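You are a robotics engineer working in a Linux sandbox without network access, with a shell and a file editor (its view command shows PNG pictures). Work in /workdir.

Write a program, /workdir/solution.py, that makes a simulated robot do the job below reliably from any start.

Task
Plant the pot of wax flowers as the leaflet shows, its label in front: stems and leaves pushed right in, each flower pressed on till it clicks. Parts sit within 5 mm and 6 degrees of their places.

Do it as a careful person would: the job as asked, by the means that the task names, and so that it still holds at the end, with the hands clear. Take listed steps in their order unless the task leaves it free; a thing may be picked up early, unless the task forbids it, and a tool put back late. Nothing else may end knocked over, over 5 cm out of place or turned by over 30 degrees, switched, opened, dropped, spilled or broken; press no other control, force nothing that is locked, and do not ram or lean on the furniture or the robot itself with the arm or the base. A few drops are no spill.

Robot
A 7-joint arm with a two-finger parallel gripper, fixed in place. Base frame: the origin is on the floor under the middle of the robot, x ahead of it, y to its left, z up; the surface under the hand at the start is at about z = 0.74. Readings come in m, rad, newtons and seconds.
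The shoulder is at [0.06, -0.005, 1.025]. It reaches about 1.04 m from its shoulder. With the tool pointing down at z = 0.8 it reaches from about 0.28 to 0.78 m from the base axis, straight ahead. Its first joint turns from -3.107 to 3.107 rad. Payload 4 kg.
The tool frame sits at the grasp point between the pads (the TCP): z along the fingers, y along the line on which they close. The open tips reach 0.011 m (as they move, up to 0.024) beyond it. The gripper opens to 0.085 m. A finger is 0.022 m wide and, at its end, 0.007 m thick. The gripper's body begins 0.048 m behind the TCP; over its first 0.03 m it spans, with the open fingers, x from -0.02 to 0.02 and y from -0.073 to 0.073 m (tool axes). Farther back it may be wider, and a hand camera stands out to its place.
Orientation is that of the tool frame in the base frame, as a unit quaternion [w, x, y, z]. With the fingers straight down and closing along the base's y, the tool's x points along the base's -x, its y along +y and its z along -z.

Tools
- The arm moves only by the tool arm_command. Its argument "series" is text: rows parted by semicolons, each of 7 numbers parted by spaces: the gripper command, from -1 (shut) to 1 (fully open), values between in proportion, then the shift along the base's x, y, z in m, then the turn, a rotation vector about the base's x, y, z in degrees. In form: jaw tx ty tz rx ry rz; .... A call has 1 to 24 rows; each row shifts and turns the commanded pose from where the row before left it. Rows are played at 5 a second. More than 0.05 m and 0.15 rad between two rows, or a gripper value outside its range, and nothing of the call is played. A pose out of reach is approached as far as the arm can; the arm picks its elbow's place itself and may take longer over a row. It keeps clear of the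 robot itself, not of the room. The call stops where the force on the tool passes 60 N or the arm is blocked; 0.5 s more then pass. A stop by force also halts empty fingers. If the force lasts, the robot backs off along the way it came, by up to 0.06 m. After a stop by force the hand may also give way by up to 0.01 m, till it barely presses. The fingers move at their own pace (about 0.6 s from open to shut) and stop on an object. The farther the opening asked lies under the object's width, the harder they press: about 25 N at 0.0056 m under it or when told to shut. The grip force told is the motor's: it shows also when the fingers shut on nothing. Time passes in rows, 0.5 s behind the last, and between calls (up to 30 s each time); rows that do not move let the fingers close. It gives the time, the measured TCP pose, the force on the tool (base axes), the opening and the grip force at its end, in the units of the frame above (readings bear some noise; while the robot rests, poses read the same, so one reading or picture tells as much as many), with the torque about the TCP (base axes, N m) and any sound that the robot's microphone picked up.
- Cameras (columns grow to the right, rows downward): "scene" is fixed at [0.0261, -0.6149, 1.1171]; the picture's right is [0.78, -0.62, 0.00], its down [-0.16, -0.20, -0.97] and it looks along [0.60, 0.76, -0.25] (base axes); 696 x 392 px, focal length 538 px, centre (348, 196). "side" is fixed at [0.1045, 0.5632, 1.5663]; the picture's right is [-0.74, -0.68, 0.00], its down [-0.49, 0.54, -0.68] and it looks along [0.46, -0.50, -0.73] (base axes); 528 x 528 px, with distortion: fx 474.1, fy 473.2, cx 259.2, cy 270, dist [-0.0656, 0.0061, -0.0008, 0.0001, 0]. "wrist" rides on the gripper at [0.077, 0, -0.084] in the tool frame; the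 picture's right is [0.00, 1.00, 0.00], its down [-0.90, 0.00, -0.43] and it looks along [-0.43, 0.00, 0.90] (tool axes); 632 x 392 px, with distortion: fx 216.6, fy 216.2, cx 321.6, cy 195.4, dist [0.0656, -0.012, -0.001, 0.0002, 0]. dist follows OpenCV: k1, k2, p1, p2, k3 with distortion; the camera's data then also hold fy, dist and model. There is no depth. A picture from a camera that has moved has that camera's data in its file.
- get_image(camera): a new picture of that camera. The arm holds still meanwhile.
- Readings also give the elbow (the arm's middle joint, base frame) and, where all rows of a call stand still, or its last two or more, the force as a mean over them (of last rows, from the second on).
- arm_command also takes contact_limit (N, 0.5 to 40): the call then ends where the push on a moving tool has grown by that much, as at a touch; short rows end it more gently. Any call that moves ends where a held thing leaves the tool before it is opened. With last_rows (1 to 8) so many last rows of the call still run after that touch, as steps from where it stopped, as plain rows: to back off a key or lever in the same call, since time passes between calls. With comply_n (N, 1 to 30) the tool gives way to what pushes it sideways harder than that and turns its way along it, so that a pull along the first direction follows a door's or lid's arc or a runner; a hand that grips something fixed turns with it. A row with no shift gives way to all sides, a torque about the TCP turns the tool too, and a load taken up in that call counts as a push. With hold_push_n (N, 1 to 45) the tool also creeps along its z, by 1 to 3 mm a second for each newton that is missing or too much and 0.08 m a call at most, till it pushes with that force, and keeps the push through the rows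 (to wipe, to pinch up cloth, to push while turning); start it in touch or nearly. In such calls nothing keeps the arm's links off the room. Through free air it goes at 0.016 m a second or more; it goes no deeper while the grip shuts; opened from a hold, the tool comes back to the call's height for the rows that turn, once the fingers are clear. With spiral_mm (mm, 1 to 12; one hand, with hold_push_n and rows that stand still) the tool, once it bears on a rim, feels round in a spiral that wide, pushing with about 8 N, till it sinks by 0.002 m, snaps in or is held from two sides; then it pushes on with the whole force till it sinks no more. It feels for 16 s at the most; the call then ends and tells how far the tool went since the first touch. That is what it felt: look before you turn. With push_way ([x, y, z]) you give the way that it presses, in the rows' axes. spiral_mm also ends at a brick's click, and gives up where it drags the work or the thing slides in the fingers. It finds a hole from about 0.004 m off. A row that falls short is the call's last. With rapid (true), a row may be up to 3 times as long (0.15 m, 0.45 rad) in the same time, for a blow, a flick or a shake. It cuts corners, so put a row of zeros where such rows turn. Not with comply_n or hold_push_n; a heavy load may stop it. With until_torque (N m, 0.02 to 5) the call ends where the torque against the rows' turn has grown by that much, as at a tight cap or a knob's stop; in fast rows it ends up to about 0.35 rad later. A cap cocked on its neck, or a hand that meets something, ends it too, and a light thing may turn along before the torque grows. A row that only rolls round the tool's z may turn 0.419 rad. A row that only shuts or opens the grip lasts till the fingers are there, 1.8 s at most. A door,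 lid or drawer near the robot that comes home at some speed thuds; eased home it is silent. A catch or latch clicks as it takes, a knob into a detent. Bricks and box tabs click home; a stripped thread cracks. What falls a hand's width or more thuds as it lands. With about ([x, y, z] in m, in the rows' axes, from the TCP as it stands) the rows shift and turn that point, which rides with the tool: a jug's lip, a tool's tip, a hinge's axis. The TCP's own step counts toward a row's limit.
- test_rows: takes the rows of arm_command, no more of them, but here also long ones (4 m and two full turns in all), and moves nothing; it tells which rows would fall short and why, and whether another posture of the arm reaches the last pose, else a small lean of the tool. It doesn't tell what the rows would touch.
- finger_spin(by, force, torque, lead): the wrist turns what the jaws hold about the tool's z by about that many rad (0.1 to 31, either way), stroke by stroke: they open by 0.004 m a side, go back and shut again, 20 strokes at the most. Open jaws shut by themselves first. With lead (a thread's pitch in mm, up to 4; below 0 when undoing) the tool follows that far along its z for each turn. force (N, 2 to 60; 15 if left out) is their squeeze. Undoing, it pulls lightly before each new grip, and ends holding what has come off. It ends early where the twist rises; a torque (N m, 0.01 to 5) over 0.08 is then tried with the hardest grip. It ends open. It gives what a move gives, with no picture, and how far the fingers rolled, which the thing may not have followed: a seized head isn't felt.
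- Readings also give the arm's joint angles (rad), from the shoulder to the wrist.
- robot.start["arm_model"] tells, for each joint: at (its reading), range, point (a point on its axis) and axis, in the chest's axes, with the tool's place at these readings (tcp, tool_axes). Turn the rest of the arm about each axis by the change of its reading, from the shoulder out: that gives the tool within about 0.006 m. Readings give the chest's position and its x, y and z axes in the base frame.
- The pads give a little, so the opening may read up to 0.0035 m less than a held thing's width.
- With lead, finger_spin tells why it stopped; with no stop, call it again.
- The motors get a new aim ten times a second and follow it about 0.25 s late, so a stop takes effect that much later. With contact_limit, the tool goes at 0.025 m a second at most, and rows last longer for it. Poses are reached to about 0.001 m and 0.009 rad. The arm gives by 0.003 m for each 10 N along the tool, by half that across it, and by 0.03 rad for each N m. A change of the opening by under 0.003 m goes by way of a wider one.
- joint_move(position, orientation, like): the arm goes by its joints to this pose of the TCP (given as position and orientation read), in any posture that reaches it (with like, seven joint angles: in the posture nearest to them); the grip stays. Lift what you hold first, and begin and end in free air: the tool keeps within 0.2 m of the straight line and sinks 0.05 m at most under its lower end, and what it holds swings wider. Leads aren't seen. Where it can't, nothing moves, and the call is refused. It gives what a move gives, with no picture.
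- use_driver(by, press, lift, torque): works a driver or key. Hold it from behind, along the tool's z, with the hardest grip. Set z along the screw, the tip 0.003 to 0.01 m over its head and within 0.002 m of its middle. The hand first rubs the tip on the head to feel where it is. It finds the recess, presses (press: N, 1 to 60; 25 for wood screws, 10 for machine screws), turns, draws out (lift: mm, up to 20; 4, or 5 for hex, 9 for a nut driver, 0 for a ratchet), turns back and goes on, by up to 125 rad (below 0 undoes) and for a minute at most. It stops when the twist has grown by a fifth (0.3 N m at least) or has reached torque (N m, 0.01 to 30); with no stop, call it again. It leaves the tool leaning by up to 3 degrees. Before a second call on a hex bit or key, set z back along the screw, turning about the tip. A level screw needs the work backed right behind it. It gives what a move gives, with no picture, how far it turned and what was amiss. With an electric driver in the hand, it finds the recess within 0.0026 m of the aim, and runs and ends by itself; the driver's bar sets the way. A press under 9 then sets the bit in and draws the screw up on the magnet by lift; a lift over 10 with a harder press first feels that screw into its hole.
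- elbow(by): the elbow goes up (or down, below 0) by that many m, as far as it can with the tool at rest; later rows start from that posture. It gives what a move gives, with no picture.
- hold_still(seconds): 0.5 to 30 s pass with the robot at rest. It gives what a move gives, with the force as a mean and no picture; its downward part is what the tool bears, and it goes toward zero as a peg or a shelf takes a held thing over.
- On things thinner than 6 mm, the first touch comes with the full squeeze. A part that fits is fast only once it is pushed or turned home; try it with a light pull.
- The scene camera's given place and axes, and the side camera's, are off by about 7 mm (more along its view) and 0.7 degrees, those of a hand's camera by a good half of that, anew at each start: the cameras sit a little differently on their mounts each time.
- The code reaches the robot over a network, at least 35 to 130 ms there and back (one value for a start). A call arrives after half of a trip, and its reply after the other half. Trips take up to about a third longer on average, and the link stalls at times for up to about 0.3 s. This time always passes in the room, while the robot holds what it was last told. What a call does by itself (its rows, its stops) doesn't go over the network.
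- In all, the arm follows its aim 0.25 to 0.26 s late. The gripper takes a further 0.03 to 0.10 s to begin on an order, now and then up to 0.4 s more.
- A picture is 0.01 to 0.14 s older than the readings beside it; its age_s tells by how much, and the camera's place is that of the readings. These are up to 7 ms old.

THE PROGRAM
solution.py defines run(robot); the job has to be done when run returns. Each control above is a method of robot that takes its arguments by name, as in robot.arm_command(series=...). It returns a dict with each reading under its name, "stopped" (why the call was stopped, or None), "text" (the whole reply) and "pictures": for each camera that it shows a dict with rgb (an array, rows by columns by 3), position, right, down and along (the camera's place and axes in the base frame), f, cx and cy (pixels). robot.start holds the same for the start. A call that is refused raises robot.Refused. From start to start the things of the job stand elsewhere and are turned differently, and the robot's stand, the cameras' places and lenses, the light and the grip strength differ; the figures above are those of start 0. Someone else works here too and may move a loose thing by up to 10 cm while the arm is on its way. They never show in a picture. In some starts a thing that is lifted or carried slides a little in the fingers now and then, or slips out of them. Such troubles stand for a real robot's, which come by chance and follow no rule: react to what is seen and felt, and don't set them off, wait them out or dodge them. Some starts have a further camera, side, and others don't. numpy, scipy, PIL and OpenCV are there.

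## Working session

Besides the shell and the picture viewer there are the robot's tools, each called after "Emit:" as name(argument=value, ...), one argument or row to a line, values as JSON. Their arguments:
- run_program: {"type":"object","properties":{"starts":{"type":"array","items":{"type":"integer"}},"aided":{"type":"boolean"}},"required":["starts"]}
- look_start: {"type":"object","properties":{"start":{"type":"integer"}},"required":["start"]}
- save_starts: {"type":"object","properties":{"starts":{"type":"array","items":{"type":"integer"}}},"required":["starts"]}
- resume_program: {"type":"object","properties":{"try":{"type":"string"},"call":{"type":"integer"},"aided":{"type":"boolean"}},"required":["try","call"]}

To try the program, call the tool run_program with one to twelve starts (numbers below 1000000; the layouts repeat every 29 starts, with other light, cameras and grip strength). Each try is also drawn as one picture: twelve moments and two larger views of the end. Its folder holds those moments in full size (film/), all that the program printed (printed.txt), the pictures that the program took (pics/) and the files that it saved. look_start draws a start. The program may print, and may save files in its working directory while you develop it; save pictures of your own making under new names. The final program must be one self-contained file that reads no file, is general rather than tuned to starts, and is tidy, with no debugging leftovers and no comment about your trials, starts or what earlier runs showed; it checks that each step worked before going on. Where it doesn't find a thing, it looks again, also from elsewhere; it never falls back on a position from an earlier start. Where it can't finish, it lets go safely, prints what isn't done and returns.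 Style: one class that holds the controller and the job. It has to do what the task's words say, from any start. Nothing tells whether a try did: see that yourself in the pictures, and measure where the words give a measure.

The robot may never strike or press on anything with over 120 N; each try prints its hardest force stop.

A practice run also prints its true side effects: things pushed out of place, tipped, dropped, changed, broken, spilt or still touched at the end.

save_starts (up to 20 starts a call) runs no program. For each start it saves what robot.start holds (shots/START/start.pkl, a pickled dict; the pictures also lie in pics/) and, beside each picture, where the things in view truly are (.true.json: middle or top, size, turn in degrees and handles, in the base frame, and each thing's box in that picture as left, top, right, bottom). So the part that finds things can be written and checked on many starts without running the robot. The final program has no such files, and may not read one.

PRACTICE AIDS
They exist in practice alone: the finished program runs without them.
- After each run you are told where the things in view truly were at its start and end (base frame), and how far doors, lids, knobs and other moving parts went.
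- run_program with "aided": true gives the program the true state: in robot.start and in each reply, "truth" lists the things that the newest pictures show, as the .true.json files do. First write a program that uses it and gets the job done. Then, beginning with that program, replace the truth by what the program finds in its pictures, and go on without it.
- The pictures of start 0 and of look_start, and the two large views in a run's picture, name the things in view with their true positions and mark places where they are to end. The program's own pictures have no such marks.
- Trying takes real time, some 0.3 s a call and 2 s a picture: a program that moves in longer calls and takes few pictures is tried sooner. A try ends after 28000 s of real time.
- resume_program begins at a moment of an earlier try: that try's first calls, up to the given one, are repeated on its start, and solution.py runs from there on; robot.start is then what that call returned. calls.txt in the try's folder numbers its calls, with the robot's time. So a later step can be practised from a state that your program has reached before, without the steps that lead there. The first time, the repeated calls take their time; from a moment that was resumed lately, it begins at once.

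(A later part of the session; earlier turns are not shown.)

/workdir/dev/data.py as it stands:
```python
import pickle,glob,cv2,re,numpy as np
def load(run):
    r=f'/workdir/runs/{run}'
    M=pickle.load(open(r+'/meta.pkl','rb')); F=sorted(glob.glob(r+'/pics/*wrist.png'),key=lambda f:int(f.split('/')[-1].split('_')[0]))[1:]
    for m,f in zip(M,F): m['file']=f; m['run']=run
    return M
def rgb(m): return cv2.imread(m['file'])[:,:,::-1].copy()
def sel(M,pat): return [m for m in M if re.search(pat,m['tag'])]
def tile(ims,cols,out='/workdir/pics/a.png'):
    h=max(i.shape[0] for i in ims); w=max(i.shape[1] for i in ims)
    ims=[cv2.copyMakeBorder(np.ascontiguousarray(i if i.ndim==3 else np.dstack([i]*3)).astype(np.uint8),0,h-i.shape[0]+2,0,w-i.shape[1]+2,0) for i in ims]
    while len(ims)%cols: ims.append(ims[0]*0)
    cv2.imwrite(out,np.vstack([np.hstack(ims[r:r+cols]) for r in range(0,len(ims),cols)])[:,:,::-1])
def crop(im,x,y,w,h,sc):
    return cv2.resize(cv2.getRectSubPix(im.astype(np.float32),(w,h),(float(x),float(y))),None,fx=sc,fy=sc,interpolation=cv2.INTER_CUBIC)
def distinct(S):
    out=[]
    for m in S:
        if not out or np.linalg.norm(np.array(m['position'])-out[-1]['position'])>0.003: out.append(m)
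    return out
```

```bash
cd /workdir && sed -n 400,760p src/d_see.py
```

```text
        for axis in [UP] + axes[:5]:
            turned = loose_part(part.kind, middle - axis * height, axis)
            self.refine(turned, views)
            tries.append((self.contrast(views, self.body_of(turned), 0.25), turned))
        self.debug("turn", [(round(float(g)), int(np.arccos(t.axis[2]) / DEG)) for g, t in tries])
        best = max(tries, key=lambda one: one[0])[1]
        part.foot, part.axis = best.foot, best.axis

    def find_head(self, views, kind):
        """The head of this kind, taken to stand upright, if the views show it."""
        low, high = self.masked(views, pot=True), self.masked(views)
        for walled, view in zip(low, high):
            soil = np.zeros_like(view.free)
            self.blot(view, soil, circle(self.pot, UP, RIM_INNER - 0.004, 24), 1)
            view.free &= walled.free | soil
        shades = [np.maximum(self.shade(view, kind), (kind not in TINTS) * self.shade(view, "sprig")) for view in views]
        raised, peaks = self.footprint(self.holder) | self.footprint(self.pot_hull()), []
        for height in np.arange(0.018, 0.22, 0.012):
            seen, where = (low, self.field) if height < 0.02 else (high, raised)
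            plan = self.consensus(seen, shades, height, 2)
            score = (ring_mean(plan, 0, 0.018) - ring_mean(plan, 0.028, 0.04)) * where
            peaks.append((score.max() - 0.5 * height, self.on_grid(summit(score), height)))
        score, middle = max(peaks, key=lambda peak: peak[0])
        part = loose_part(kind, middle - UP * 0.018, UP, steady=middle[2] < self.table + 0.02)
        support = self.refine(part, self.clear_of(views, part))
        part.steady = False
        self.debug(kind, score, support)
        return part if score > 0.2 else None

    def find_standing(self, views, kind):
        """A further stem of this kind that stands in the holder, found by its collar; or None."""
        collars = self.plan_of(views, "sprig", HOLDER_FLOOR + GRIP_AT[kind], 2) * self.footprint(self.holder)
        collars = cv2.filter2D(collars, -1, disc(0.005) / disc(0.005).sum())
        for other in self.loose:
            collars[self.footprint(circle(other.foot, UP, 0.02, 12)) > 0] = 0
        part = loose_part(kind, self.on_grid(summit(collars), HOLDER_FLOOR), UP, steady=True)
        views = self.clear_of(views, part)
        support = self.refine(part, views)
        gains = {other: self.contrast(views, self.body_of(loose_part(other, part.foot, part.axis)), 0.3)
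                 for other in LENGTH if family(other) == "stem"}
        self.debug("standing", kind, collars.max(), support, gains)
        return part if collars.max() > 0.6 and support > 0.5 and max(gains, key=gains.get) == kind else None

    @staticmethod
    def longest_line(points):
        """The two ends of the longest unbroken straight run among points, or None."""
        best, ends, random = 9, None, np.random.default_rng(0)
        for first in points[random.integers(len(points), size=300)] if len(points) else ():
            rays = points - first
            reach = np.linalg.norm(rays, axis=1)
            rays, reach = rays[reach < 0.16], reach[reach < 0.16]
            if not (reach > 0.035).any():
                continue
            way = unit(random.choice(rays[reach > 0.035]))
            along = rays @ way
            along = np.sort(along[reach ** 2 - along ** 2 < 0.0035 ** 2])
            run = max(np.split(along, np.flatnonzero(np.diff(along) > 0.014) + 1), key=np.ptp)
            score = len(np.unique(run // 0.004)) + 0.01 * len(run)
            if score > best:
                best, ends = score, first + np.outer(run[[0, -1]], way)
        return ends

    def name_rod(self, views, ends, kinds, known=None):
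        """The stem or leaf of these kinds that fits the views best along a line, or None."""
        tries = []
        for kind, (low, top), from_top in product(sorted(set(kinds)), (ends, ends[::-1]), (True, False)):
            axis = unit(top - low)
            part = loose_part(kind, top - axis * LENGTH[kind] if from_top else low, axis)
            clear = self.clear_of(views, known or part)
            self.refine(part, clear, 0.006)
            if min(part.foot[2], (part.foot + part.axis * LENGTH[kind])[2]) > self.table - 0.01:
                self.come_to_rest(part)
                support = self.refine(part, clear)
                tries.append((self.contrast(clear, self.body_of(part), 0.4), support, part))
        gain, support, part = max(tries, key=lambda one: one[0], default=(0, 0, None))
        self.debug("rod", ends, [(t[2].kind, round(float(t[0])), round(t[1], 2)) for t in tries])
        return part if gain > 20 and support > 0.5 else None

    def find_rods(self, views, kinds):
        """Adds those of these stems and leaves to the loose parts that the views show, the low ones first."""
        for heights in (np.array([0.005]), np.arange(0.005, 0.21, 0.004)):
            if not kinds:
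                return
            low, high = self.masked(views, pot=True), self.masked(views)
            points = np.vstack([self.on_grid(np.argwhere(
                self.field * self.plan_of(low if height < 0.05 else high, "sprig", height, 2) > 0.6), height)
                for height in heights])
            for _ in range(8):
                ends = self.longest_line(points) if kinds else None
                if ends is None:
                    break
                part, spent = self.name_rod(views, ends, kinds), np.c_[np.linspace(*ends, 50), np.zeros(50)]
                if part is not None:
                    self.loose.append(part)
                    kinds.remove(part.kind)
                    spent = np.vstack([spent, self.spheres(part.kind, part.foot, part.axis)])
                points = points[(cdist(points, spent[:, :3]) - spent[:, 3]).min(1) > 0.006]

    def find_parts(self, views):
        """Lists the loose parts anew; tells whether all were found that are still needed."""
        views = [self.without(view, self.backdrop) for view in views]
        needed = [step[0] for step in STEPS if step not in self.planted]
        self.loose, rods = [], [kind for kind in needed if family(kind) != "head"]
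        for kind in needed:
            part = self.find_standing(views, kind) if family(kind) == "stem" else None
            if part is not None:
                self.loose.append(part)
                rods.remove(kind)
        self.find_rods(views, rods)
        for kind in sorted(needed, key=lambda kind: kind not in TINTS):
            part = self.find_head(views, kind) if family(kind) == "head" else None
            if part is not None:
                self.loose.append(part)
        return len(self.loose) == len(needed)

    # ------------------------------------------------------------ looking around

    def views_of(self, target, distance, ways, count):
        """So many views of a target, from the first free ones of these ways: heading from outward and pitch."""
        views = []
        for heading, pitch in np.radians([*ways, *SPARE_VIEWS]):
            if len(views) < count and self.viewpoint(target, distance, self.outward(target) + heading, pitch):
                views.append(self.look())
        return views

    def overlook(self, bearing, reach, pitch, distance=0.42):
        """A view from high up of the table at this bearing and distance from the robot, if it can be had."""
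        target = np.r_[self.shoulder[:2], self.table] + reach * level(bearing)
        return [self.look()] if self.viewpoint(target, distance, bearing + np.pi, pitch * DEG) else []

    def seek_pot(self):
        """Looks from side to side for the pot; gives its rough place."""
        first, views = self.outward(self.tcp if self.pot is None else self.pot), []
        for swing in (0, 30, -30, 60, -60, 90, -90):
            views += self.overlook(first + swing * DEG, 0.57, 106, 0.48)
            if views:
                self.orient(views, first + swing * DEG)
                place = self.spot_pot(views)
                if place is not None:
                    return place
        raise Setback("the pot was not seen")

    def place_pot(self, place):
        """Takes the pot to be about here. If it was moved, then this is now where it belongs."""
        if self.pot is None or np.linalg.norm(place - self.pot) > 0.02:
            self.home = place
        self.pot = place

    def measure_pot(self, others=()):
        """Measures the pot from all round, and which way its label faces; gives the views."""
        height = 0.08 if len(self.planted) > 4 else 0.0
        views = self.views_of(self.pot, 0.18 + height, ((250, 55), (180, 60), (110, 55), (40, 60)), count=4)
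        self.pot_lost = len(views) < 2 or not self.fit_pot(views)
        if self.pot_lost:
            raise Setback("the pot could not be measured")
        self.mount_doubt = 0.2
        if not self.planted:
            views += self.views_of(self.pot, 0.28, ((30, 33), (330, 33)), count=1)
            score = self.label_score([*views, *others], self.pot, self.pot_yaw)
            self.debug("label", score)
            self.pot_yaw += np.pi * (score < -0.03)
        return views

    def survey(self):
        """Finds everything on the table anew, each time from slightly other places."""
        self.grip(0.006)
        middle = self.outward(self.seek_pot() if self.pot_lost else self.pot)
        side, views = np.sign(self.outward(self.tcp) - middle + 1e-9), []
        self.surveys += 1
        aside = (0.0, 0.0, 1.0, -1.0)[self.surveys % 4]
        for reach, pitch, bearings in SURVEY:
            for bearing in bearings:
                views += self.overlook(middle + (side * bearing + 5 * aside) * DEG, reach + 0.02 * abs(aside), pitch)
        self.orient(views, middle)
        place = self.spot_pot(views)
        if place is None:
            self.pot_lost = True
            raise Setback("the pot was not seen")
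        rim = self.pot_body(place, 0.0, rings=False)
        self.align(self.masked(views), rim, [*SHIFTS[:2] * 0.005, *MOUNT_ERRORS * self.mount_doubt])
        self.place_pot(rim.place)
        self.map_furniture(views)
        complete = self.find_parts(views)
        views += self.measure_pot(views)
        if not complete:
            views += self.views_of(self.pot - UP * 0.05, 0.3, ((320, 40), (260, 40), (180, 50), (100, 40)), count=4)
            self.find_parts(views)
        self.stale = False

    def lose(self, part, reason):
        """Forgets a loose part that is not as it was taken to be."""
        self.loose, self.stale = [other for other in self.loose if other is not part], True
        raise Setback(f"the {part.kind} {reason}")

    def inspect(self, part):
        """Measures from close by how a loose part lies."""
        head = family(part.kind) == "head"
        middle, things = part.foot + part.axis * LENGTH[part.kind] / 2, self.obstacles(part)
        distance, ways = 0.16 if head else 0.2, []
        things = things[np.linalg.norm(things[:, :3] - middle, axis=1) > 0.03]
        for pitch, heading in product((33, 55) if head else (55, 70), (300, 230, 130, 60, 180)):
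            eye = self.camera_pose(middle, distance, self.outward(middle) + heading * DEG, pitch * DEG)
            if self.sight(eye[0] + eye[1] @ CAMERA_AT, middle, things) > 0.012:
                ways.append((heading, pitch))
        self.grip(0.006)
        views = self.views_of(middle, distance, ways + [(250, 80), (110, 80), (180, 80)], count=3)
        clear = self.clear_of(views, part)
        if head:
            self.refine(part, clear, 0.006, WIDE_REACHES)
            self.turn_head(part, clear)
        else:
            self.refine(part, clear, 0.006, WIDE_REACHES)
            found = self.name_rod(views, part.foot + np.outer([0, LENGTH[part.kind]], part.axis), [part.kind], part)
            part.foot, part.axis = (found or part).foot, (found or part).axis
        self.come_to_rest(part)
        support = self.refine(part, clear)
        self.debug("inspected", part, support, len(views))
        if len(views) < 2 or support < 0.35:
            self.lose(part, "was not seen from close by")
        part.views = views

    def track(self, part, strict=True):
        """Corrects a loose part's pose from a new view; if strict, it must still be there."""
        views, seen = self.clear_of([self.look()], part), loose_part(part.kind, part.foot, part.axis, part.steady)
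        support = self.refine(seen, views, reaches=WIDE_REACHES)
        moved = np.linalg.norm(seen.foot - part.foot + (seen.axis - part.axis) * GRIP_AT[part.kind])
        self.debug("tracked", seen, support, moved, strict)
        if strict and (support < 0.3 or moved > (0.006 if part.views else 0.012)):
            self.lose(part, "is not where it was")
        if part.views and (family(part.kind) == "head" or not part.steady):
            self.refine(part, self.clear_of(part.views, part) + views)
        elif support > 0.4:
            part.foot, part.axis = seen.foot, seen.axis

    def track_pot(self, view):
        """Corrects the pot's pose from a view."""
        body = self.pot_body(self.pot, self.pot_yaw)
        support = self.align(self.masked([view]), body, [*SHIFTS[:2] * 0.0015, TURNS[2] * 0.008], WIDE_REACHES)
        self.debug("pot tracked", body, support)
        if support < 0.3:
            self.pot_lost = True
            raise Setback("the pot is not where it was")
        self.pot, self.pot_yaw = body.place, np.arctan2(body.axes[1, 0], body.axes[0, 0])

    def held_body(self, slide=0.0, swing=0.0):
        """The held part's body, had it slid toward its foot and swung about the grip by that much."""
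        hold = self.held
        axis = turn(ACROSS * swing) @ hold.axis
        foot = hold.foot + hold.axis * hold.at - axis * (hold.at + slide)
        body = self.part_body(hold.kind, self.tcp + self.axes @ foot, self.axes @ axis,
                              self.axes @ np.cross(axis, ACROSS))
        for piece in body.pieces[1:] if family(hold.kind) == "stem" else ():
            piece.shade, piece.sign = "light", -1    # between the fingers the collar is nearly black
        return body

    def petal_drift(self, view):
        """By how many pixels the held head's petals have moved in the picture since it was taken."""
        pictures = []
        for one in (self.held.view, view):
            light = self.shade(one, "light")
            detail = blur(light, 1) - blur(light, 3)
            pictures.append(np.clip(128 + 50 * detail / np.sqrt(blur(detail ** 2, 6) + 1e-4), 0, 255).astype(np.uint8))
        hold = self.held
        middle = self.tcp + self.axes @ (hold.foot + hold.axis * LENGTH[hold.kind] * 0.75)
        column, row = self.project(view, middle).astype(int)
        match = cv2.matchTemplate(pictures[1][row - 38:row + 39, column - 24:column + 25],
                                  pictures[0][row - 18:row + 19, column - 22:column + 23], cv2.TM_CCOEFF_NORMED).max(1)
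        best = np.clip(match.argmax(), 1, len(match) - 2)
        before, peak, after = match[best - 1:best + 2]
        self.debug("drift", best - 20 + (after - before) / (4 * peak - 2 * before - 2 * after), peak)
        return abs(best - 20 + (after - before) / (4 * peak - 2 * before - 2 * after))

    def fit_rod(self, view, sliding, swinging):
        """Corrects the hold of a stem or leaf that may have slid or swung, if its foot shows against a clear ground."""
        hold, view = self.held, self.without(view, self.parts() + [0, 0, 0, 0.002])
        bodies = [self.held_body(0.0, share * 16 * DEG) if swinging else self.held_body(share * 0.008)
                  for share in np.linspace(-1, 1, 41)]
        tips = self.project(view, np.array([body.place + body.axes[:, 1] * ROD for body in bodies]))
        end = np.argmax(sample(self.shade(view, "green"), tips) < 0.15)
        around = tips[end] + [[-8, 2], [0, -3], [8, 2]]
        if not end or sample(self.shade(view, "green"), around).max() > 0.15 or sample(view.free, tips[end:end + 1]) < 1:
            return
        body = bodies[end - 1]
        grip = body.axes[:, 2] * hold.at
        support = self.align([view], body, [
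            self.axes[:, 1] * 0.0007, 0.01 * pivot(grip, body.axes[:, 1]), body.axes[:, 2] * 0.0015 * sliding,
            self.axes[:, 0] * 0.0005 * sliding * swinging, 0.03 * pivot(grip, self.axes[:, 1]) * swinging])
        self.debug("hold", support, 0, (end - 21) * 0.8, ((body.place - self.tcp) @ self.axes - hold.foot) * 1000)
        if support > 0.4:
            hold.foot, hold.axis = (body.place - self.tcp) @ self.axes, body.axes[:, 2] @ self.axes

    def track_hold(self, view):
        """Follows a part that shifts in the fingers. A head or leaf that shifts far has to be taken anew."""
        hold = self.held
        if family(hold.kind) == "head":
            slid = self.petal_drift(view) > 2.5
        else:
            self.fit_rod(view, sliding=hold.kind != "leaf", swinging=True)
            slid = hold.kind == "leaf" and np.linalg.norm(hold.axis - hold.first_axis) > 8 * DEG
        if slid:
            raise Setback(f"the {hold.kind} has slid in the fingers")

    def planted_body(self, step, across=None, proud=0.0, lean=0.0):
        """The body of a planted part that stands proud of its seat and leans outward by that much."""
        foot, axis = self.seat(*step)
        middle = self.socket(step[1])[0] - axis * (SOCKET_DEPTH - proud) / 2
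        leaning = turn(level(self.pot_yaw + SOCKETS[step[1]][0] + np.pi / 2) * lean)
        return self.part_body(step[0], middle + leaning @ (foot + axis * proud - middle), leaning @ axis, across,
                              hidden=SOCKET_DEPTH - proud + 0.002)

    def fit_planted(self, views, step, doubt, *guess):
        """Fits a planted part whose height is in that much doubt. Gives its body and the share of its outline seen."""
        body, (mouth, axis) = self.planted_body(step, *guess), self.socket(step[1])
        arm = mouth - axis * SOCKET_DEPTH / 2 - body.place
        moves = [*(0.025 * pivot(arm, way) for way in body.axes.T[:2]), *SHIFTS[:2] * 0.0005,
                 axis * doubt, np.r_[0, 0, 0, body.axes[:, 2] * 0.1 * (step[0] == "leaf")]]
        return body, self.align(self.masked(views, step, stem_step(step[1])), body, moves, WIDE_REACHES)

    def verify(self, step, views=()):
        """Makes sure that a part is in its seat, from new views if these do not show it; gives the views that do."""
        foot, axis = self.seat(*step)
        top = foot + axis * (LENGTH[step[0]] - 0.015)
        for ways in (None, ((250, 55), (130, 55), (190, 60), (40, 60)), ((300, 45), (60, 45), (180, 75), (220, 70))):
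            if ways:
                self.grip(0.006)
                views = self.views_of(top, 0.16, ways, count=2)
            body, support = self.fit_planted(views, step, 0.002) if views else (None, 0.0)
            self.debug("verify", step, body, support)
            if support > 0.3 and abs((body.place - foot) @ axis) < 0.005:
                return views
        self.planted.remove(step)
        self.stale = True
        raise Setback(f"the {step[0]} is not in its place")

    def stem_top(self, views, name):
        """The tip of the peg on a planted stem."""
        step = stem_step(name)
        body, support = self.fit_planted(views, step, 0.0007)
        self.debug("stem top", step, body, support)
        if support < 0.3:
            raise Setback(f"the {step[0]} is not to be seen in its socket")
        return body.place + body.axes[:, 2] * LENGTH[step[0]]

    def measure_blade(self, name):
        """The normal of a planted leaf's blade, and how far the leaf stands proud of its seat."""
        step = ("leaf", name)
        foot, axis = self.seat(*step)
        inward = (np.arctan2(-axis[1], -axis[0]) - self.outward(foot)) / DEG
        self.grip(0.006)
        views = self.views_of(foot + axis * BLADE_AT, 0.16, [(inward + swing, pitch) for swing, pitch in (
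            (0, 65), (50, 35), (-50, 35), (25, 60), (-25, 60))], count=3)
        clear = self.masked(views, step)
        guesses = sorted(product(circle(np.zeros(3), axis, 1.0, 24)[:12], np.arange(0, 0.025, 0.006), np.array([1, 3, 6]) * DEG),
                         key=lambda guess: -self.contrast(clear, self.planted_body(step, *guess), 0.25))
        body, support = max((self.fit_planted(views, step, 0.003, *guess) for guess in guesses[:6]), key=lambda fit: fit[1])
        self.debug("blade", step, body, support, len(views))
        if support < 0.25:
            self.planted.remove(step)
            self.stale = True
            raise Setback("the leaf is not in its socket")
        return unit(np.cross(axis, np.cross(body.axes[:, 1], axis))), (body.place - foot) @ axis
```

```bash
cd /workdir && cat dev/harness.py; cat dev/at.py; cat dev/rp.py
```

```text
import pickle,builtins,time,traceback,inspect
_log=open('log.txt','w')
def log(*a): builtins.print(*a,file=_log,flush=True)
def print(*a): log('##',*a)
np.set_printoptions(precision=4,suppress=True,linewidth=200)
NAMES={'red rose head':'red head','pink peony head':'pink head','orange succulent head':'orange head','blue blossom head':'blue head','white daisy head':'white head','leaf pick':'leaf'}
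def mm(v): return '['+' '.join('%.1f'%(x*1000) for x in v)+']'
class Rec:
    def __init__(s,robot):
        s.r=robot; s.start=robot.start; s.Refused=robot.Refused; s.f=open('replies.pkl','wb'); s.n=0; s.pics=0; s.put('start',{},robot.start)
    def put(s,name,k,o):
        if isinstance(o,dict) and o.get('pictures'): o=dict(o,pictures={c:{a:b for a,b in p.items() if a!='rgb'} for c,p in o['pictures'].items()})
        pickle.dump((name,k,o),s.f); s.f.flush()
    def __getattr__(s,name):
        def call(**k):
            s.n+=1; s.pics+=name=='get_image'
            try: o=getattr(s.r,name)(**k)
            except s.Refused as e: s.put(name,k,str(e)); log('  refused',name,str(e)[:80]); raise
            s.put(name,k,o); return o
        return call
class Logged(Florist):
    T=[]; known={}
    def look(s):
        v=super().look(); v.n=s.robot.pics; s.T=[dict(t,kind=NAMES.get(t['name'],t['name'])) for t in s.state.get('truth') or []]
        s.seen=getattr(s,'seen',[])[-40:]+[s.T]
        return v
    def near(s,kind,c,back=1):
        for T in [sum(s.seen[-back:],[])]:
            L=[t for t in T if t['kind']==kind]
            if L: return min(L,key=lambda t:np.linalg.norm(t['centre']-c))
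    def err(s,kind,foot,axis,back=1,F=np.eye(3)):
        c=foot+axis*LENGTH[kind]/2; t=s.near(kind,c,back)
        if t is None: return '(no truth)'
        d=c-t['centre']; tl=np.degrees(np.arccos(np.clip(axis[2],-1,1)))
        return '%s%s tilt %.0f/%.0f'%('!!' if np.linalg.norm(d)>0.005 or abs(tl-t['tilt'])>8 else '',mm(d@F),tl,t['tilt'])+(' yaw %.0f'%(wrap(np.arctan2(axis[1],axis[0])+np.pi/2-t['yaw']*DEG)/DEG) if t['tilt']>45 else '')
    def poterr(s,p,y):
        L=[t for t in s.T if 'clay' in t['name']]
        return '(no truth)' if not L else '%s %.1f'%(mm(p-np.r_[L[0]['centre'][:2],0.8133]),wrap(y-L[0]['yaw']*DEG)/DEG)
    def at(s): return 't%.0f c%d p%d'%(s.state['time_s'],s.robot.n,s.robot.pics)
    def take(s,r):
        super().take(r); st=s.state['stopped']
        if st and 'as was asked' not in st: log('  !! stop',s.at(),st[:90])
        H=[l for l in s.state['text'].split('\n') if 'heard' in l]
        if H: log('  ',s.at(),H)
    def swing(s,g):
        super().swing(g)
        if np.abs(s.joints-g).max()>0.2 and abs(g[1])>0.1: log('  !! posture off',g,s.joints)
    def find_parts(s,V):
        r=super().find_parts(V); log(' found',len(s.loose),r,s.at(),len(V),'views')
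        for p in s.loose:
            e=s.err(p.kind,p.foot,p.axis,len(V))
            if '!!' in e or len(s.planted): log('   ',p.kind,p.steady,p.foot.round(3),e)
        return r
    def debug(s,tag,*a):
        if tag=='pot fit': log('  pot fit',s.poterr(a[0],a[1]*DEG),a[2],mm(a[3]),s.at())
        elif tag=='pot tracked': log('    pot %s %.2f'%(s.poterr(a[0].place,np.arctan2(a[0].axes[1,0],a[0].axes[0,0])),a[1]),s.at())
        elif tag=='inspected': log('  inspected',a[0].kind,a[0].steady,s.err(a[0].kind,a[0].foot,a[0].axis),'%.2f'%a[1],a[2],s.at())
        elif tag=='tracked': log('    tracked',s.err(a[0].kind,a[0].foot,a[0].axis,1,s.axes),'%.2f moved %.1f'%(a[1],a[2]*1000),s.at())
        elif tag=='hold': log('    hold %.2f slide %.0f swing %.0f'%(a[0],a[1]*1000,a[2]),a[3].round(1))
        elif tag=='drift': log('    drift %.1f %.2f'%a)
        elif tag in('verify','stem top','blade'):
            st,b,su=a[:3]
            if b is not None:
                f,ax=s.seat(*st); F=s.axes if tag=='stem top' else frame(ax,level(s.pot_yaw+SOCKETS[st[1]][0]+np.pi/2))
                log('   ',tag,st[0],'%.2f'%su,'top off',mm((b.place-f+(b.axes[:,2]-ax)*LENGTH[st[0]])@F),'err',s.err(st[0],b.place,b.axes[:,2],1,F),s.at())
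        elif tag=='blade error':
            f,ax=s.seat('leaf',a[0]); t=s.near('leaf',f+ax*.06)
            log('  blade error %.1f proud %.1f'%(a[1],a[2]*1000),t and ('true yaw %.0f'%(wrap(2*(t['yaw']*DEG-s.pot_yaw))/2/DEG),mm((t['centre']-f-ax*.059)@frame(ax,ACROSS))))
        elif tag in('inside','label','pot score'): log('   ',tag,np.round(a,2))
        elif tag in('leaflet','holder'): log('   ',tag,'%.2f'%a[0])
        elif tag=='setback': log('  ',s.at())
    def inhand(s):
        h=s.held; t=s.near(h.kind,s.tcp); dr=''
        if t is not None:
            c=(t['centre']-s.tcp)@s.axes; tl=t['tilt']-np.degrees(np.arccos(np.clip((s.axes@h.first_axis)[2],-1,1)))
            if not hasattr(h,'c0'): h.c0=c
            if np.linalg.norm(c-h.c0)>0.002 or abs(tl)>4: dr='TRUE DRIFT %s %.0f'%(mm(c-h.c0),tl)
        log('    inhand',s.err(h.kind,s.tcp+s.axes@h.foot,s.axes@h.axis,1,s.axes),'w',s.state['width'],dr)
    def track_hold(s,v):
        try: super().track_hold(v)
        finally: s.inhand()
    def rise(s,*a):
        if s.held is not None and not hasattr(s.held,'c0') and hasattr(s.held,'view'):
            t=s.near(s.held.kind,s.tcp)
            if t is not None: s.held.c0=(t['centre']-s.tcp)@s.axes
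        super().rise(*a)
    def pick(s,part,w):
        log(part.kind,s.at(),'lean %.0f'%(np.arctan2(-w.hold.axis[0],-w.hold.axis[2])/DEG),'at %.3f skew %.0f room %.1f cost %.1f'%(w.hold.at,w.skew/DEG,w.room*1000,w.cost)); super().pick(part,w)
    def set_down(s,r): log('  set down',r.foot.round(3),r.axis.round(2),s.at()); super().set_down(r)
    def move_pot(s,a,sh): log('move pot %.0f'%(a/DEG),mm(sh),s.at()); super().move_pot(a,sh)
    def hover(s,name):
        w=super().hover(name); log('  fit',name,'room %.1f cost %.1f'%(w.room*1000,w.cost)); return w
    def press(s,p,R,a,F,*q,**k):
        e0=s.tcp-p+(s.axes-R)@s.held.foot; r=super().press(p,R,a,F,*q,**k); e=s.tcp-p+(s.axes-R)@s.held.foot; f=frame(a,R[:,1]); log('  press',F,mm(e0@f),mm(e@f),s.state['ft_force'],bool(s.state['stopped'])); return r

def run(robot):
    s=Logged(Rec(robot))
    try: s.work(); log('END',s.at())
    except Exception: log(traceback.format_exc()); builtins.print('CRASH')
import sys; sys.path.insert(0,'/workdir/dev')
from rp import *
exec(compile(''.join(open(f'/workdir/src/{f}.py').read() for f in ('a_head','b_arm','c_plan','d_see','e_job')),'all','exec'))
np.set_printoptions(precision=4,suppress=True,linewidth=200)
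def mm(v): return '['+' '.join('%.1f'%(x*1000) for x in v)+']'
class At(Florist):
    def __init__(s,run):
        s.run=run; s.S=snapshots(run); s.F=picfiles(run); s.D={}
        class R:
            start=replies(run)[0][2]
            def get_image(r,camera): return dict(s.S[s.n]['state'],pictures={'wrist':dict(s.S[s.n]['picture'],rgb=cv2.imread(s.F[s.n])[:,:,::-1].copy())})
        super().__init__(R())
    def goto(s,n):
        import copy
        s.n=n; s.__dict__.update({k:copy.deepcopy(s.S[n].get(k,[])) for k in KEEP}); s.fixwalls(); s.T=s.S[n]['T']; v=s.look(); v.n=n; return v
    def fixwalls(s):
        if not s.walls and len(s.backdrop):
            b=s.backdrop[:1008,:3].reshape(36,28,3); n=unit((b[0,-1]-b[0,0])*[1,1,0]); f=b[:,0].mean(0)-0.014*n
            s.walls=[(-w,-w@f-far) for w,far in ((n,WALL_BEHIND),(np.cross(UP,n),WALL_LEFT))]
    def debug(s,*a): s.D[a[0]]=a[1:]
    def near(s,kind,c): return min((t for t in s.T if t['kind']==kind),key=lambda t:np.linalg.norm(t['centre']-c),default=None)
    def by(s,name): return [n for n,d in s.S.items() if name in d['by']]
    def draw(s,v,bodies,half=(60,50),sc=4,at=None,gain=1.):
        c=s.project(v,at if at is not None else bodies[0].place+bodies[0].axes@np.vstack([p.points for p in bodies[0].pieces]).mean(0)).round()+.5
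        im=np.ascontiguousarray(crop(v.rgb*gain,*c,2*half[0],2*half[1],sc).clip(0,255).astype(np.uint8))
        for b in bodies:
            for pc,_,px,_,_ in s.outline(v,b):
                for q in (px-c+half)*sc-.5: cv2.circle(im,q.round().astype(int).tolist(),1,(255,0,255) if pc.shade=='green' else (0,255,255),-1)
        return im
import sys,pickle,glob,cv2,os,time,numpy as np
sys.path.insert(0,'/workdir/dev')
from data import tile,crop
def replies(run):
    f=open(f'/workdir/runs/{run}/replies.pkl','rb'); R=[]
    while True:
        try: R.append(pickle.load(f))
        except EOFError: return R
def picfiles(run): return sorted(glob.glob(f'/workdir/runs/{run}/pics/*wrist.png'),key=lambda f:int(f.split('/')[-1].split('_')[0]))
class Stop(BaseException): pass
class Replay:
    class Refused(Exception): pass
    def __init__(s,run,upto=None): s.R=replies(run); s.F=picfiles(run); s.start=s.R[0][2]; s.n=0; s.pics=0; s.upto=upto
    def __getattr__(s,name):
        def call(**k):
            s.n+=1
            if s.n>=len(s.R) or s.upto and s.n>s.upto: raise Stop()
            nm,kk,o=s.R[s.n]
            assert nm==name,(s.n,nm,name)
            if isinstance(o,str): raise s.Refused(o)
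            if name=='get_image':
                s.pics+=1; o=dict(o,pictures={'wrist':dict(o['pictures']['wrist'],rgb=cv2.imread(s.F[s.pics])[:,:,::-1].copy())})
            return o
        return call
def module(run=None):
    src=open(f'/workdir/runs/{run}/solution.py' if run else '/workdir/solution.py').read().replace("open('log.txt','w')","open('/tmp/replay_log.txt','w')")
    g={'__name__':'sol'}; exec(compile(src,'sol','exec'),g); return g
KEEP=('walls','state','opening','mount','mount_doubt','white','corner','table','pot','home','pot_yaw','backdrop','holder','field','bare','loose','planted','pushed','held','pot_lost','stale','surveys')
def snapshots(run):
    """State of the controller just before each picture, by replay of the run's own program."""
    f=f'/tmp/snap_{run}.pkl'
    if os.path.exists(f): return pickle.load(open(f,'rb'))
    import copy,inspect
    g=module(run); S={}
    class Snap(g['Logged']):
        def look(s):
            v=super().look(); d={k:getattr(s,k,[]) for k in KEEP}
            d['state']={k:x for k,x in s.state.items() if k!='pictures'}
            d['loose']=[g['SimpleNamespace'](**{**vars(p),'views':[],'seen':[w.n for w in p.views]}) for p in s.loose]; d['planted']=list(s.planted); d['pushed']=set(s.pushed)
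            d['held']=s.held and g['SimpleNamespace'](**{**vars(s.held),'view':None,'seen':getattr(getattr(s.held,'view',None),'n',None)})
            d['by']=[fr.function for fr in inspect.stack(0)[1:6]]; d['call']=s.robot.n; d['T']=s.T; d['picture']={k:x for k,x in s.state['pictures']['wrist'].items() if k!='rgb'}
            S[v.n]=d; return v
    s=Snap(Replay(run))
    try: s.work()
    except Stop: pass
    except Exception as e: print('ended',run,repr(e)[:80])
    pickle.dump(S,open(f,'wb')); return S
if __name__=='__main__':
    for r in sys.argv[1:]: t=time.time(); print(r,len(snapshots(r)),round(time.time()-t))
```

```bash
cd /workdir && (python dev/rp.py 033_start8 033_start14 033_start7 > /tmp/rp1.txt 2>&1 &) ; (python dev/rp.py 033_start18 033_start10 033_start9 > /tmp/rp2.txt 2>&1 &) ; for s in 18 10; do echo "=== $s"; awk '/^leaf/{f=1} f' runs/033_start$s/log.txt | cut -c1-170 | tail -75; done
```

```text
=== 18
    pot [-1.0 -0.7 0.2] 0.8 0.80 t742 c489 p143
    inhand [-1.7 1.0 0.2] tilt 25/26 w 0.0058 
  press 3 [-0.2 -0.3 22.1] [0.7 1.1 12.9] [-0.6, 0.3, 0.2] True
  press 5 [0.7 1.1 12.9] [0.2 0.8 -1.3] [1.0, 2.0, -0.7] False
    pot [-0.7 -0.8 0.2] 0.8 0.78 t748 c495 p144
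    blade leaf 0.96 top off [3.6 -0.0 4.6] err [-1.0 0.0 3.9] tilt 27/26 t768 c510 p147
  blade error -81.0 proud 4.7 ('true yaw 79', '[0.9 2.5 0.8]')
    pot [-0.7 -0.6 0.2] 0.8 0.83 t773 c513 p148
    blade leaf 0.96 top off [3.0 -0.3 1.4] err [-1.1 0.0 0.8] tilt 27/26 t797 c530 p151
  blade error -1.0 proud 1.5 ('true yaw 1', '[0.9 2.3 0.7]')
leaf t797 c530 p151 lean 45 at 0.058 skew 0 room 3.3 cost 2.8
    tracked [-1.3 0.9 -1.3] tilt 90/90 yaw 0 0.96 moved 1.1 t806 c535 p152
    tracked [-1.4 0.8 -1.4] tilt 90/90 yaw 0 0.96 moved 0.1 t808 c537 p153
    tracked [-1.3 0.9 -1.3] tilt 90/90 yaw 0 0.96 moved 0.2 t811 c541 p154
    hold 0.92 slide 0 swing 0 [-0.1 -0.2 -0.1]
    hold 0.92 slide 0 swing 2 [ 0.9 -0.3 -0.9]
    inhand [-1.1 -0.1 -1.4] tilt 91/90 yaw -1 w 0.0061 
    pot [-1.8 -1.5 0.2] 0.7 0.66 t826 c550 p157
    inhand [-1.3 -0.6 -1.0] tilt 25/26 w 0.0061 
  fit right room 9.4 cost 2.5
    pot [-1.9 -1.6 0.2] 0.8 0.72 t830 c554 p158
    inhand [-1.2 -0.7 -1.4] tilt 25/26 w 0.0061 
    pot [-2.7 -2.8 0.2] 0.8 0.69 t832 c556 p159
    inhand [-0.2 0.1 -1.2] tilt 25/26 w 0.0061 
  press 3 [0.7 0.2 21.6] [0.2 0.2 -0.1] [-0.3, -1.1, 0.5] False
    pot [-2.6 -2.9 0.2] 0.8 0.03 t834 c559 p160
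## Setback: the pot is not where it was.
   t834 c559 p160
    pot score [0.25 0.13]
  refused joint_move it found no way there; nothing moved
  refused joint_move it found no way there; nothing moved
  pot fit [300.1 151.7 0.3] 88.7 [0.08 0.11] [1.1 -0.9 -2.7 -3.2 9.4 -0.7] t882 c582 p163
## Setback: the pot could not be measured.
   t882 c582 p163
  refused joint_move it found no way there; nothing moved
    pot score [0.33 0.07]
  pot fit [-0.9 -0.5 -0.2] 108.7 [0.59 0.5  0.79 0.87] [1.1 -0.8 -2.9 -3.3 9.3 -0.7] t919 c601 p168
Traceback (most recent call last):
  File "solution.py", line 1881, in run
    try: s.work(); log('END',s.at())
         ~~~~~~^^
  File "solution.py", line 1772, in work
    undone = self.plant()
  File "solution.py", line 1764, in plant
    if not self.persist(self.carry_out, *step):
           ~~~~~~~~~~~~^^^^^^^^^^^^^^^^^^^^^^^
  File "solution.py", line 1746, in persist
    self.recover()
    ~~~~~~~~~~~~^^
  File "solution.py", line 1740, in recover
    self.put_away()
    ~~~~~~~~~~~~~^^
  File "solution.py", line 1474, in put_away
    rests = list(islice(self.resting_places(loose_part(kind, self.tcp, UP), name, self.tcp), 15))
  File "solution.py", line 601, in resting_places
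    if not rest.steady or self.plan(rest, name):
                          ~~~~~~~~~^^^^^^^^^^^^
  File "solution.py", line 582, in plan
    picks = self.picks(part, self.obstacles(part), lean * DEG, GRIP_AT[part.kind])
  File "solution.py", line 544, in picks
    ways = self.reaches(hold, part.foot, part.axis, things, opening)
  File "solution.py", line 530, in reaches
    return self.approaches(hold, foot, axis, self.sides(axis, -hold.axis[0]), UP, stations, things,
           ~~~~~~~~~~~~~~~^^^^^^^^^^^^^^^^^^^^^^^^^^^^^^^^^^^^^^^^^^^^^^^^^^^^^^^^^^^^^^^^^^^^^^^^^
  File "solution.py", line 512, in approaches
    view = self.sight(place + way * stations[-1][0] + axes @ CAMERA_AT, target, things)
  File "solution.py", line 470, in sight
    return (np.linalg.norm(eye + np.outer(share, way) - things[:, :3], axis=1) - things[:, 3]).min()
           ~~~~~~~~~~~~~~~~~~~~~~~~~~~~~~~~~~~~~~~~~~~~~~~~~~~~~~~~~~~~~~~~~~~~~~~~~~~~~~~~~~~~~~~^^
ValueError: zero-size array to reduction operation minimum which has no identity

=== 10
  refused joint_move it found no way there; nothing moved
  refused joint_move it found no way there; nothing moved
  refused joint_move it found no way there; nothing moved
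  pot fit [-0.2 -1.2 0.1] -0.5 [0.92 0.91 0.89 0.87] [3.2 1.9 12.0 3.3 0.9 -6.3] t1018 c625 p182
  set down [ 0.671 -0.032  0.745] [-1.    0.05  0.  ] t1018 c625 p182
  press 2 [0.4 -0.6 20.6] [-0.7 0.1 10.6] [0.3, 0.8, -0.1] True
  press 4 [-0.7 0.1 10.6] [0.1 0.4 -0.0] [-0.7, 0.6, 0.3] True
  inspected leaf True [-0.9 -1.3 0.0] tilt 90/90 yaw 180 0.77 3 t1080 c651 p185
leaf t1080 c651 p185 lean 45 at 0.058 skew 0 room 26.4 cost 0.1
    tracked [-1.4 0.4 -1.4] tilt 90/90 yaw -180 0.96 moved 1.5 t1089 c656 p186
    tracked [-1.4 0.3 -1.4] tilt 90/90 yaw -180 0.96 moved 0.1 t1090 c658 p187
    tracked [-1.6 0.7 -1.6] tilt 90/90 yaw 180 0.95 moved 0.5 t1094 c662 p188
    hold 0.83 slide 0 swing 0 [0.2 1.6 0.2]
    hold 0.81 slide 0 swing 1 [ 0.6  0.  -0.6]
    inhand [-1.9 0.9 -1.8] tilt 91/90 yaw -179 w 0.0058 
    pot [-1.6 0.4 0.1] -0.2 0.77 t1110 c672 p191
    inhand [-1.1 0.8 -1.8] tilt 25/25 w 0.0058 
  fit left room 5.4 cost 3.0
    pot [-0.4 -0.8 0.1] -0.1 0.78 t1118 c677 p192
    inhand [-0.3 1.2 -1.7] tilt 25/25 w 0.0058 
    pot [-0.1 -1.5 0.1] -0.0 0.74 t1119 c679 p193
    inhand [-1.6 1.1 -1.9] tilt 25/25 w 0.0058 
  press 3 [-0.0 0.5 21.3] [0.2 1.3 15.5] [-0.2, 0.3, -0.2] True
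  press 5 [0.2 1.3 15.5] [-0.0 0.5 1.1] [0.4, 2.6, -0.9] False
    pot [0.8 -1.2 0.1] -0.0 0.75 t1123 c683 p194
    blade leaf 0.94 top off [7.6 2.4 14.2] err [-1.2 0.0 1.3] tilt 29/28 t1150 c699 p197
  blade error 54.7 proud 14.5 ('true yaw -59', '[-1.8 4.8 13.0]')
## Setback: there is no room for the hand.
   t1150 c699 p197
    blade leaf 0.93 top off [7.6 1.6 13.3] err [-1.3 -0.4 0.4] tilt 29/28 t1163 c710 p200
  blade error 54.0 proud 13.6 ('true yaw -59', '[-1.8 4.8 13.0]')
## Setback: there is no room for the hand.
   t1163 c710 p200
    blade leaf 0.93 top off [7.5 2.6 14.6] err [-1.3 0.2 1.7] tilt 29/28 t1178 c721 p203
  blade error 54.6 proud 14.8 ('true yaw -59', '[-1.8 4.8 13.0]')
## Setback: there is no room for the hand.
   t1178 c721 p203
    blade leaf 0.94 top off [7.8 2.0 13.6] err [-1.4 -0.2 0.7] tilt 29/28 t1192 c732 p206
  blade error 56.0 proud 13.9 ('true yaw -59', '[-1.8 4.8 13.0]')
## Setback: there is no room for the hand.
   t1192 c732 p206
    blade leaf 0.93 top off [7.7 2.5 14.6] err [-1.1 0.1 1.7] tilt 29/28 t1206 c743 p209
  blade error 54.4 proud 14.8 ('true yaw -59', '[-1.8 4.8 13.0]')
## Setback: there is no room for the hand.
   t1206 c743 p209
    blade leaf 0.92 top off [7.6 1.9 13.7] err [-1.2 -0.3 0.8] tilt 29/28 t1220 c754 p212
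  blade error 54.2 proud 13.9 ('true yaw -59', '[-1.8 4.8 13.0]')
## Setback: there is no room for the hand.
   t1220 c754 p212
    blade leaf 0.94 top off [7.5 2.4 14.4] err [-1.2 0.1 1.5] tilt 29/28 t1235 c765 p215
  blade error 54.5 proud 14.7 ('true yaw -59', '[-1.8 4.8 13.0]')
## Setback: there is no room for the hand.
   t1235 c765 p215
    blade leaf 0.94 top off [7.7 2.2 14.4] err [-1.1 -0.0 1.5] tilt 29/28 t1249 c776 p218
  blade error 54.4 proud 14.6 ('true yaw -59', '[-1.8 4.8 13.0]')
## Setback: there is no room for the hand.
   t1249 c776 p218
    blade leaf 0.92 top off [7.7 1.7 13.5] err [-1.2 -0.4 0.6] tilt 29/28 t1263 c787 p221
  blade error 53.9 proud 13.7 ('true yaw -59', '[-1.8 4.8 13.0]')
## Setback: there is no room for the hand.
   t1263 c787 p221
    blade leaf 0.93 top off [7.6 2.1 13.9] err [-1.2 -0.2 1.1] tilt 29/28 t1277 c798 p224
  blade error 54.4 proud 14.2 ('true yaw -59', '[-1.8 4.8 13.0]')
## Setback: there is no room for the hand.
   t1277 c798 p224
    blade leaf 0.93 top off [7.5 2.6 14.2] err [-1.2 0.1 1.3] tilt 29/28 t1292 c809 p227
  blade error 54.7 proud 14.4 ('true yaw -59', '[-1.8 4.8 13.0]')
## Setback: there is no room for the hand.
   t1292 c809 p227
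    blade leaf 0.90 top off [7.8 1.4 13.4] err [-1.1 -0.5 0.5] tilt 29/28 t1306 c820 p230
  blade error 53.7 proud 13.7 ('true yaw -59', '[-1.8 4.8 13.0]')
## Setback: there is no room for the hand.
   t1306 c820 p230
## Not done: leaf (left); leaf (right).
END t1310 c822 p230
```

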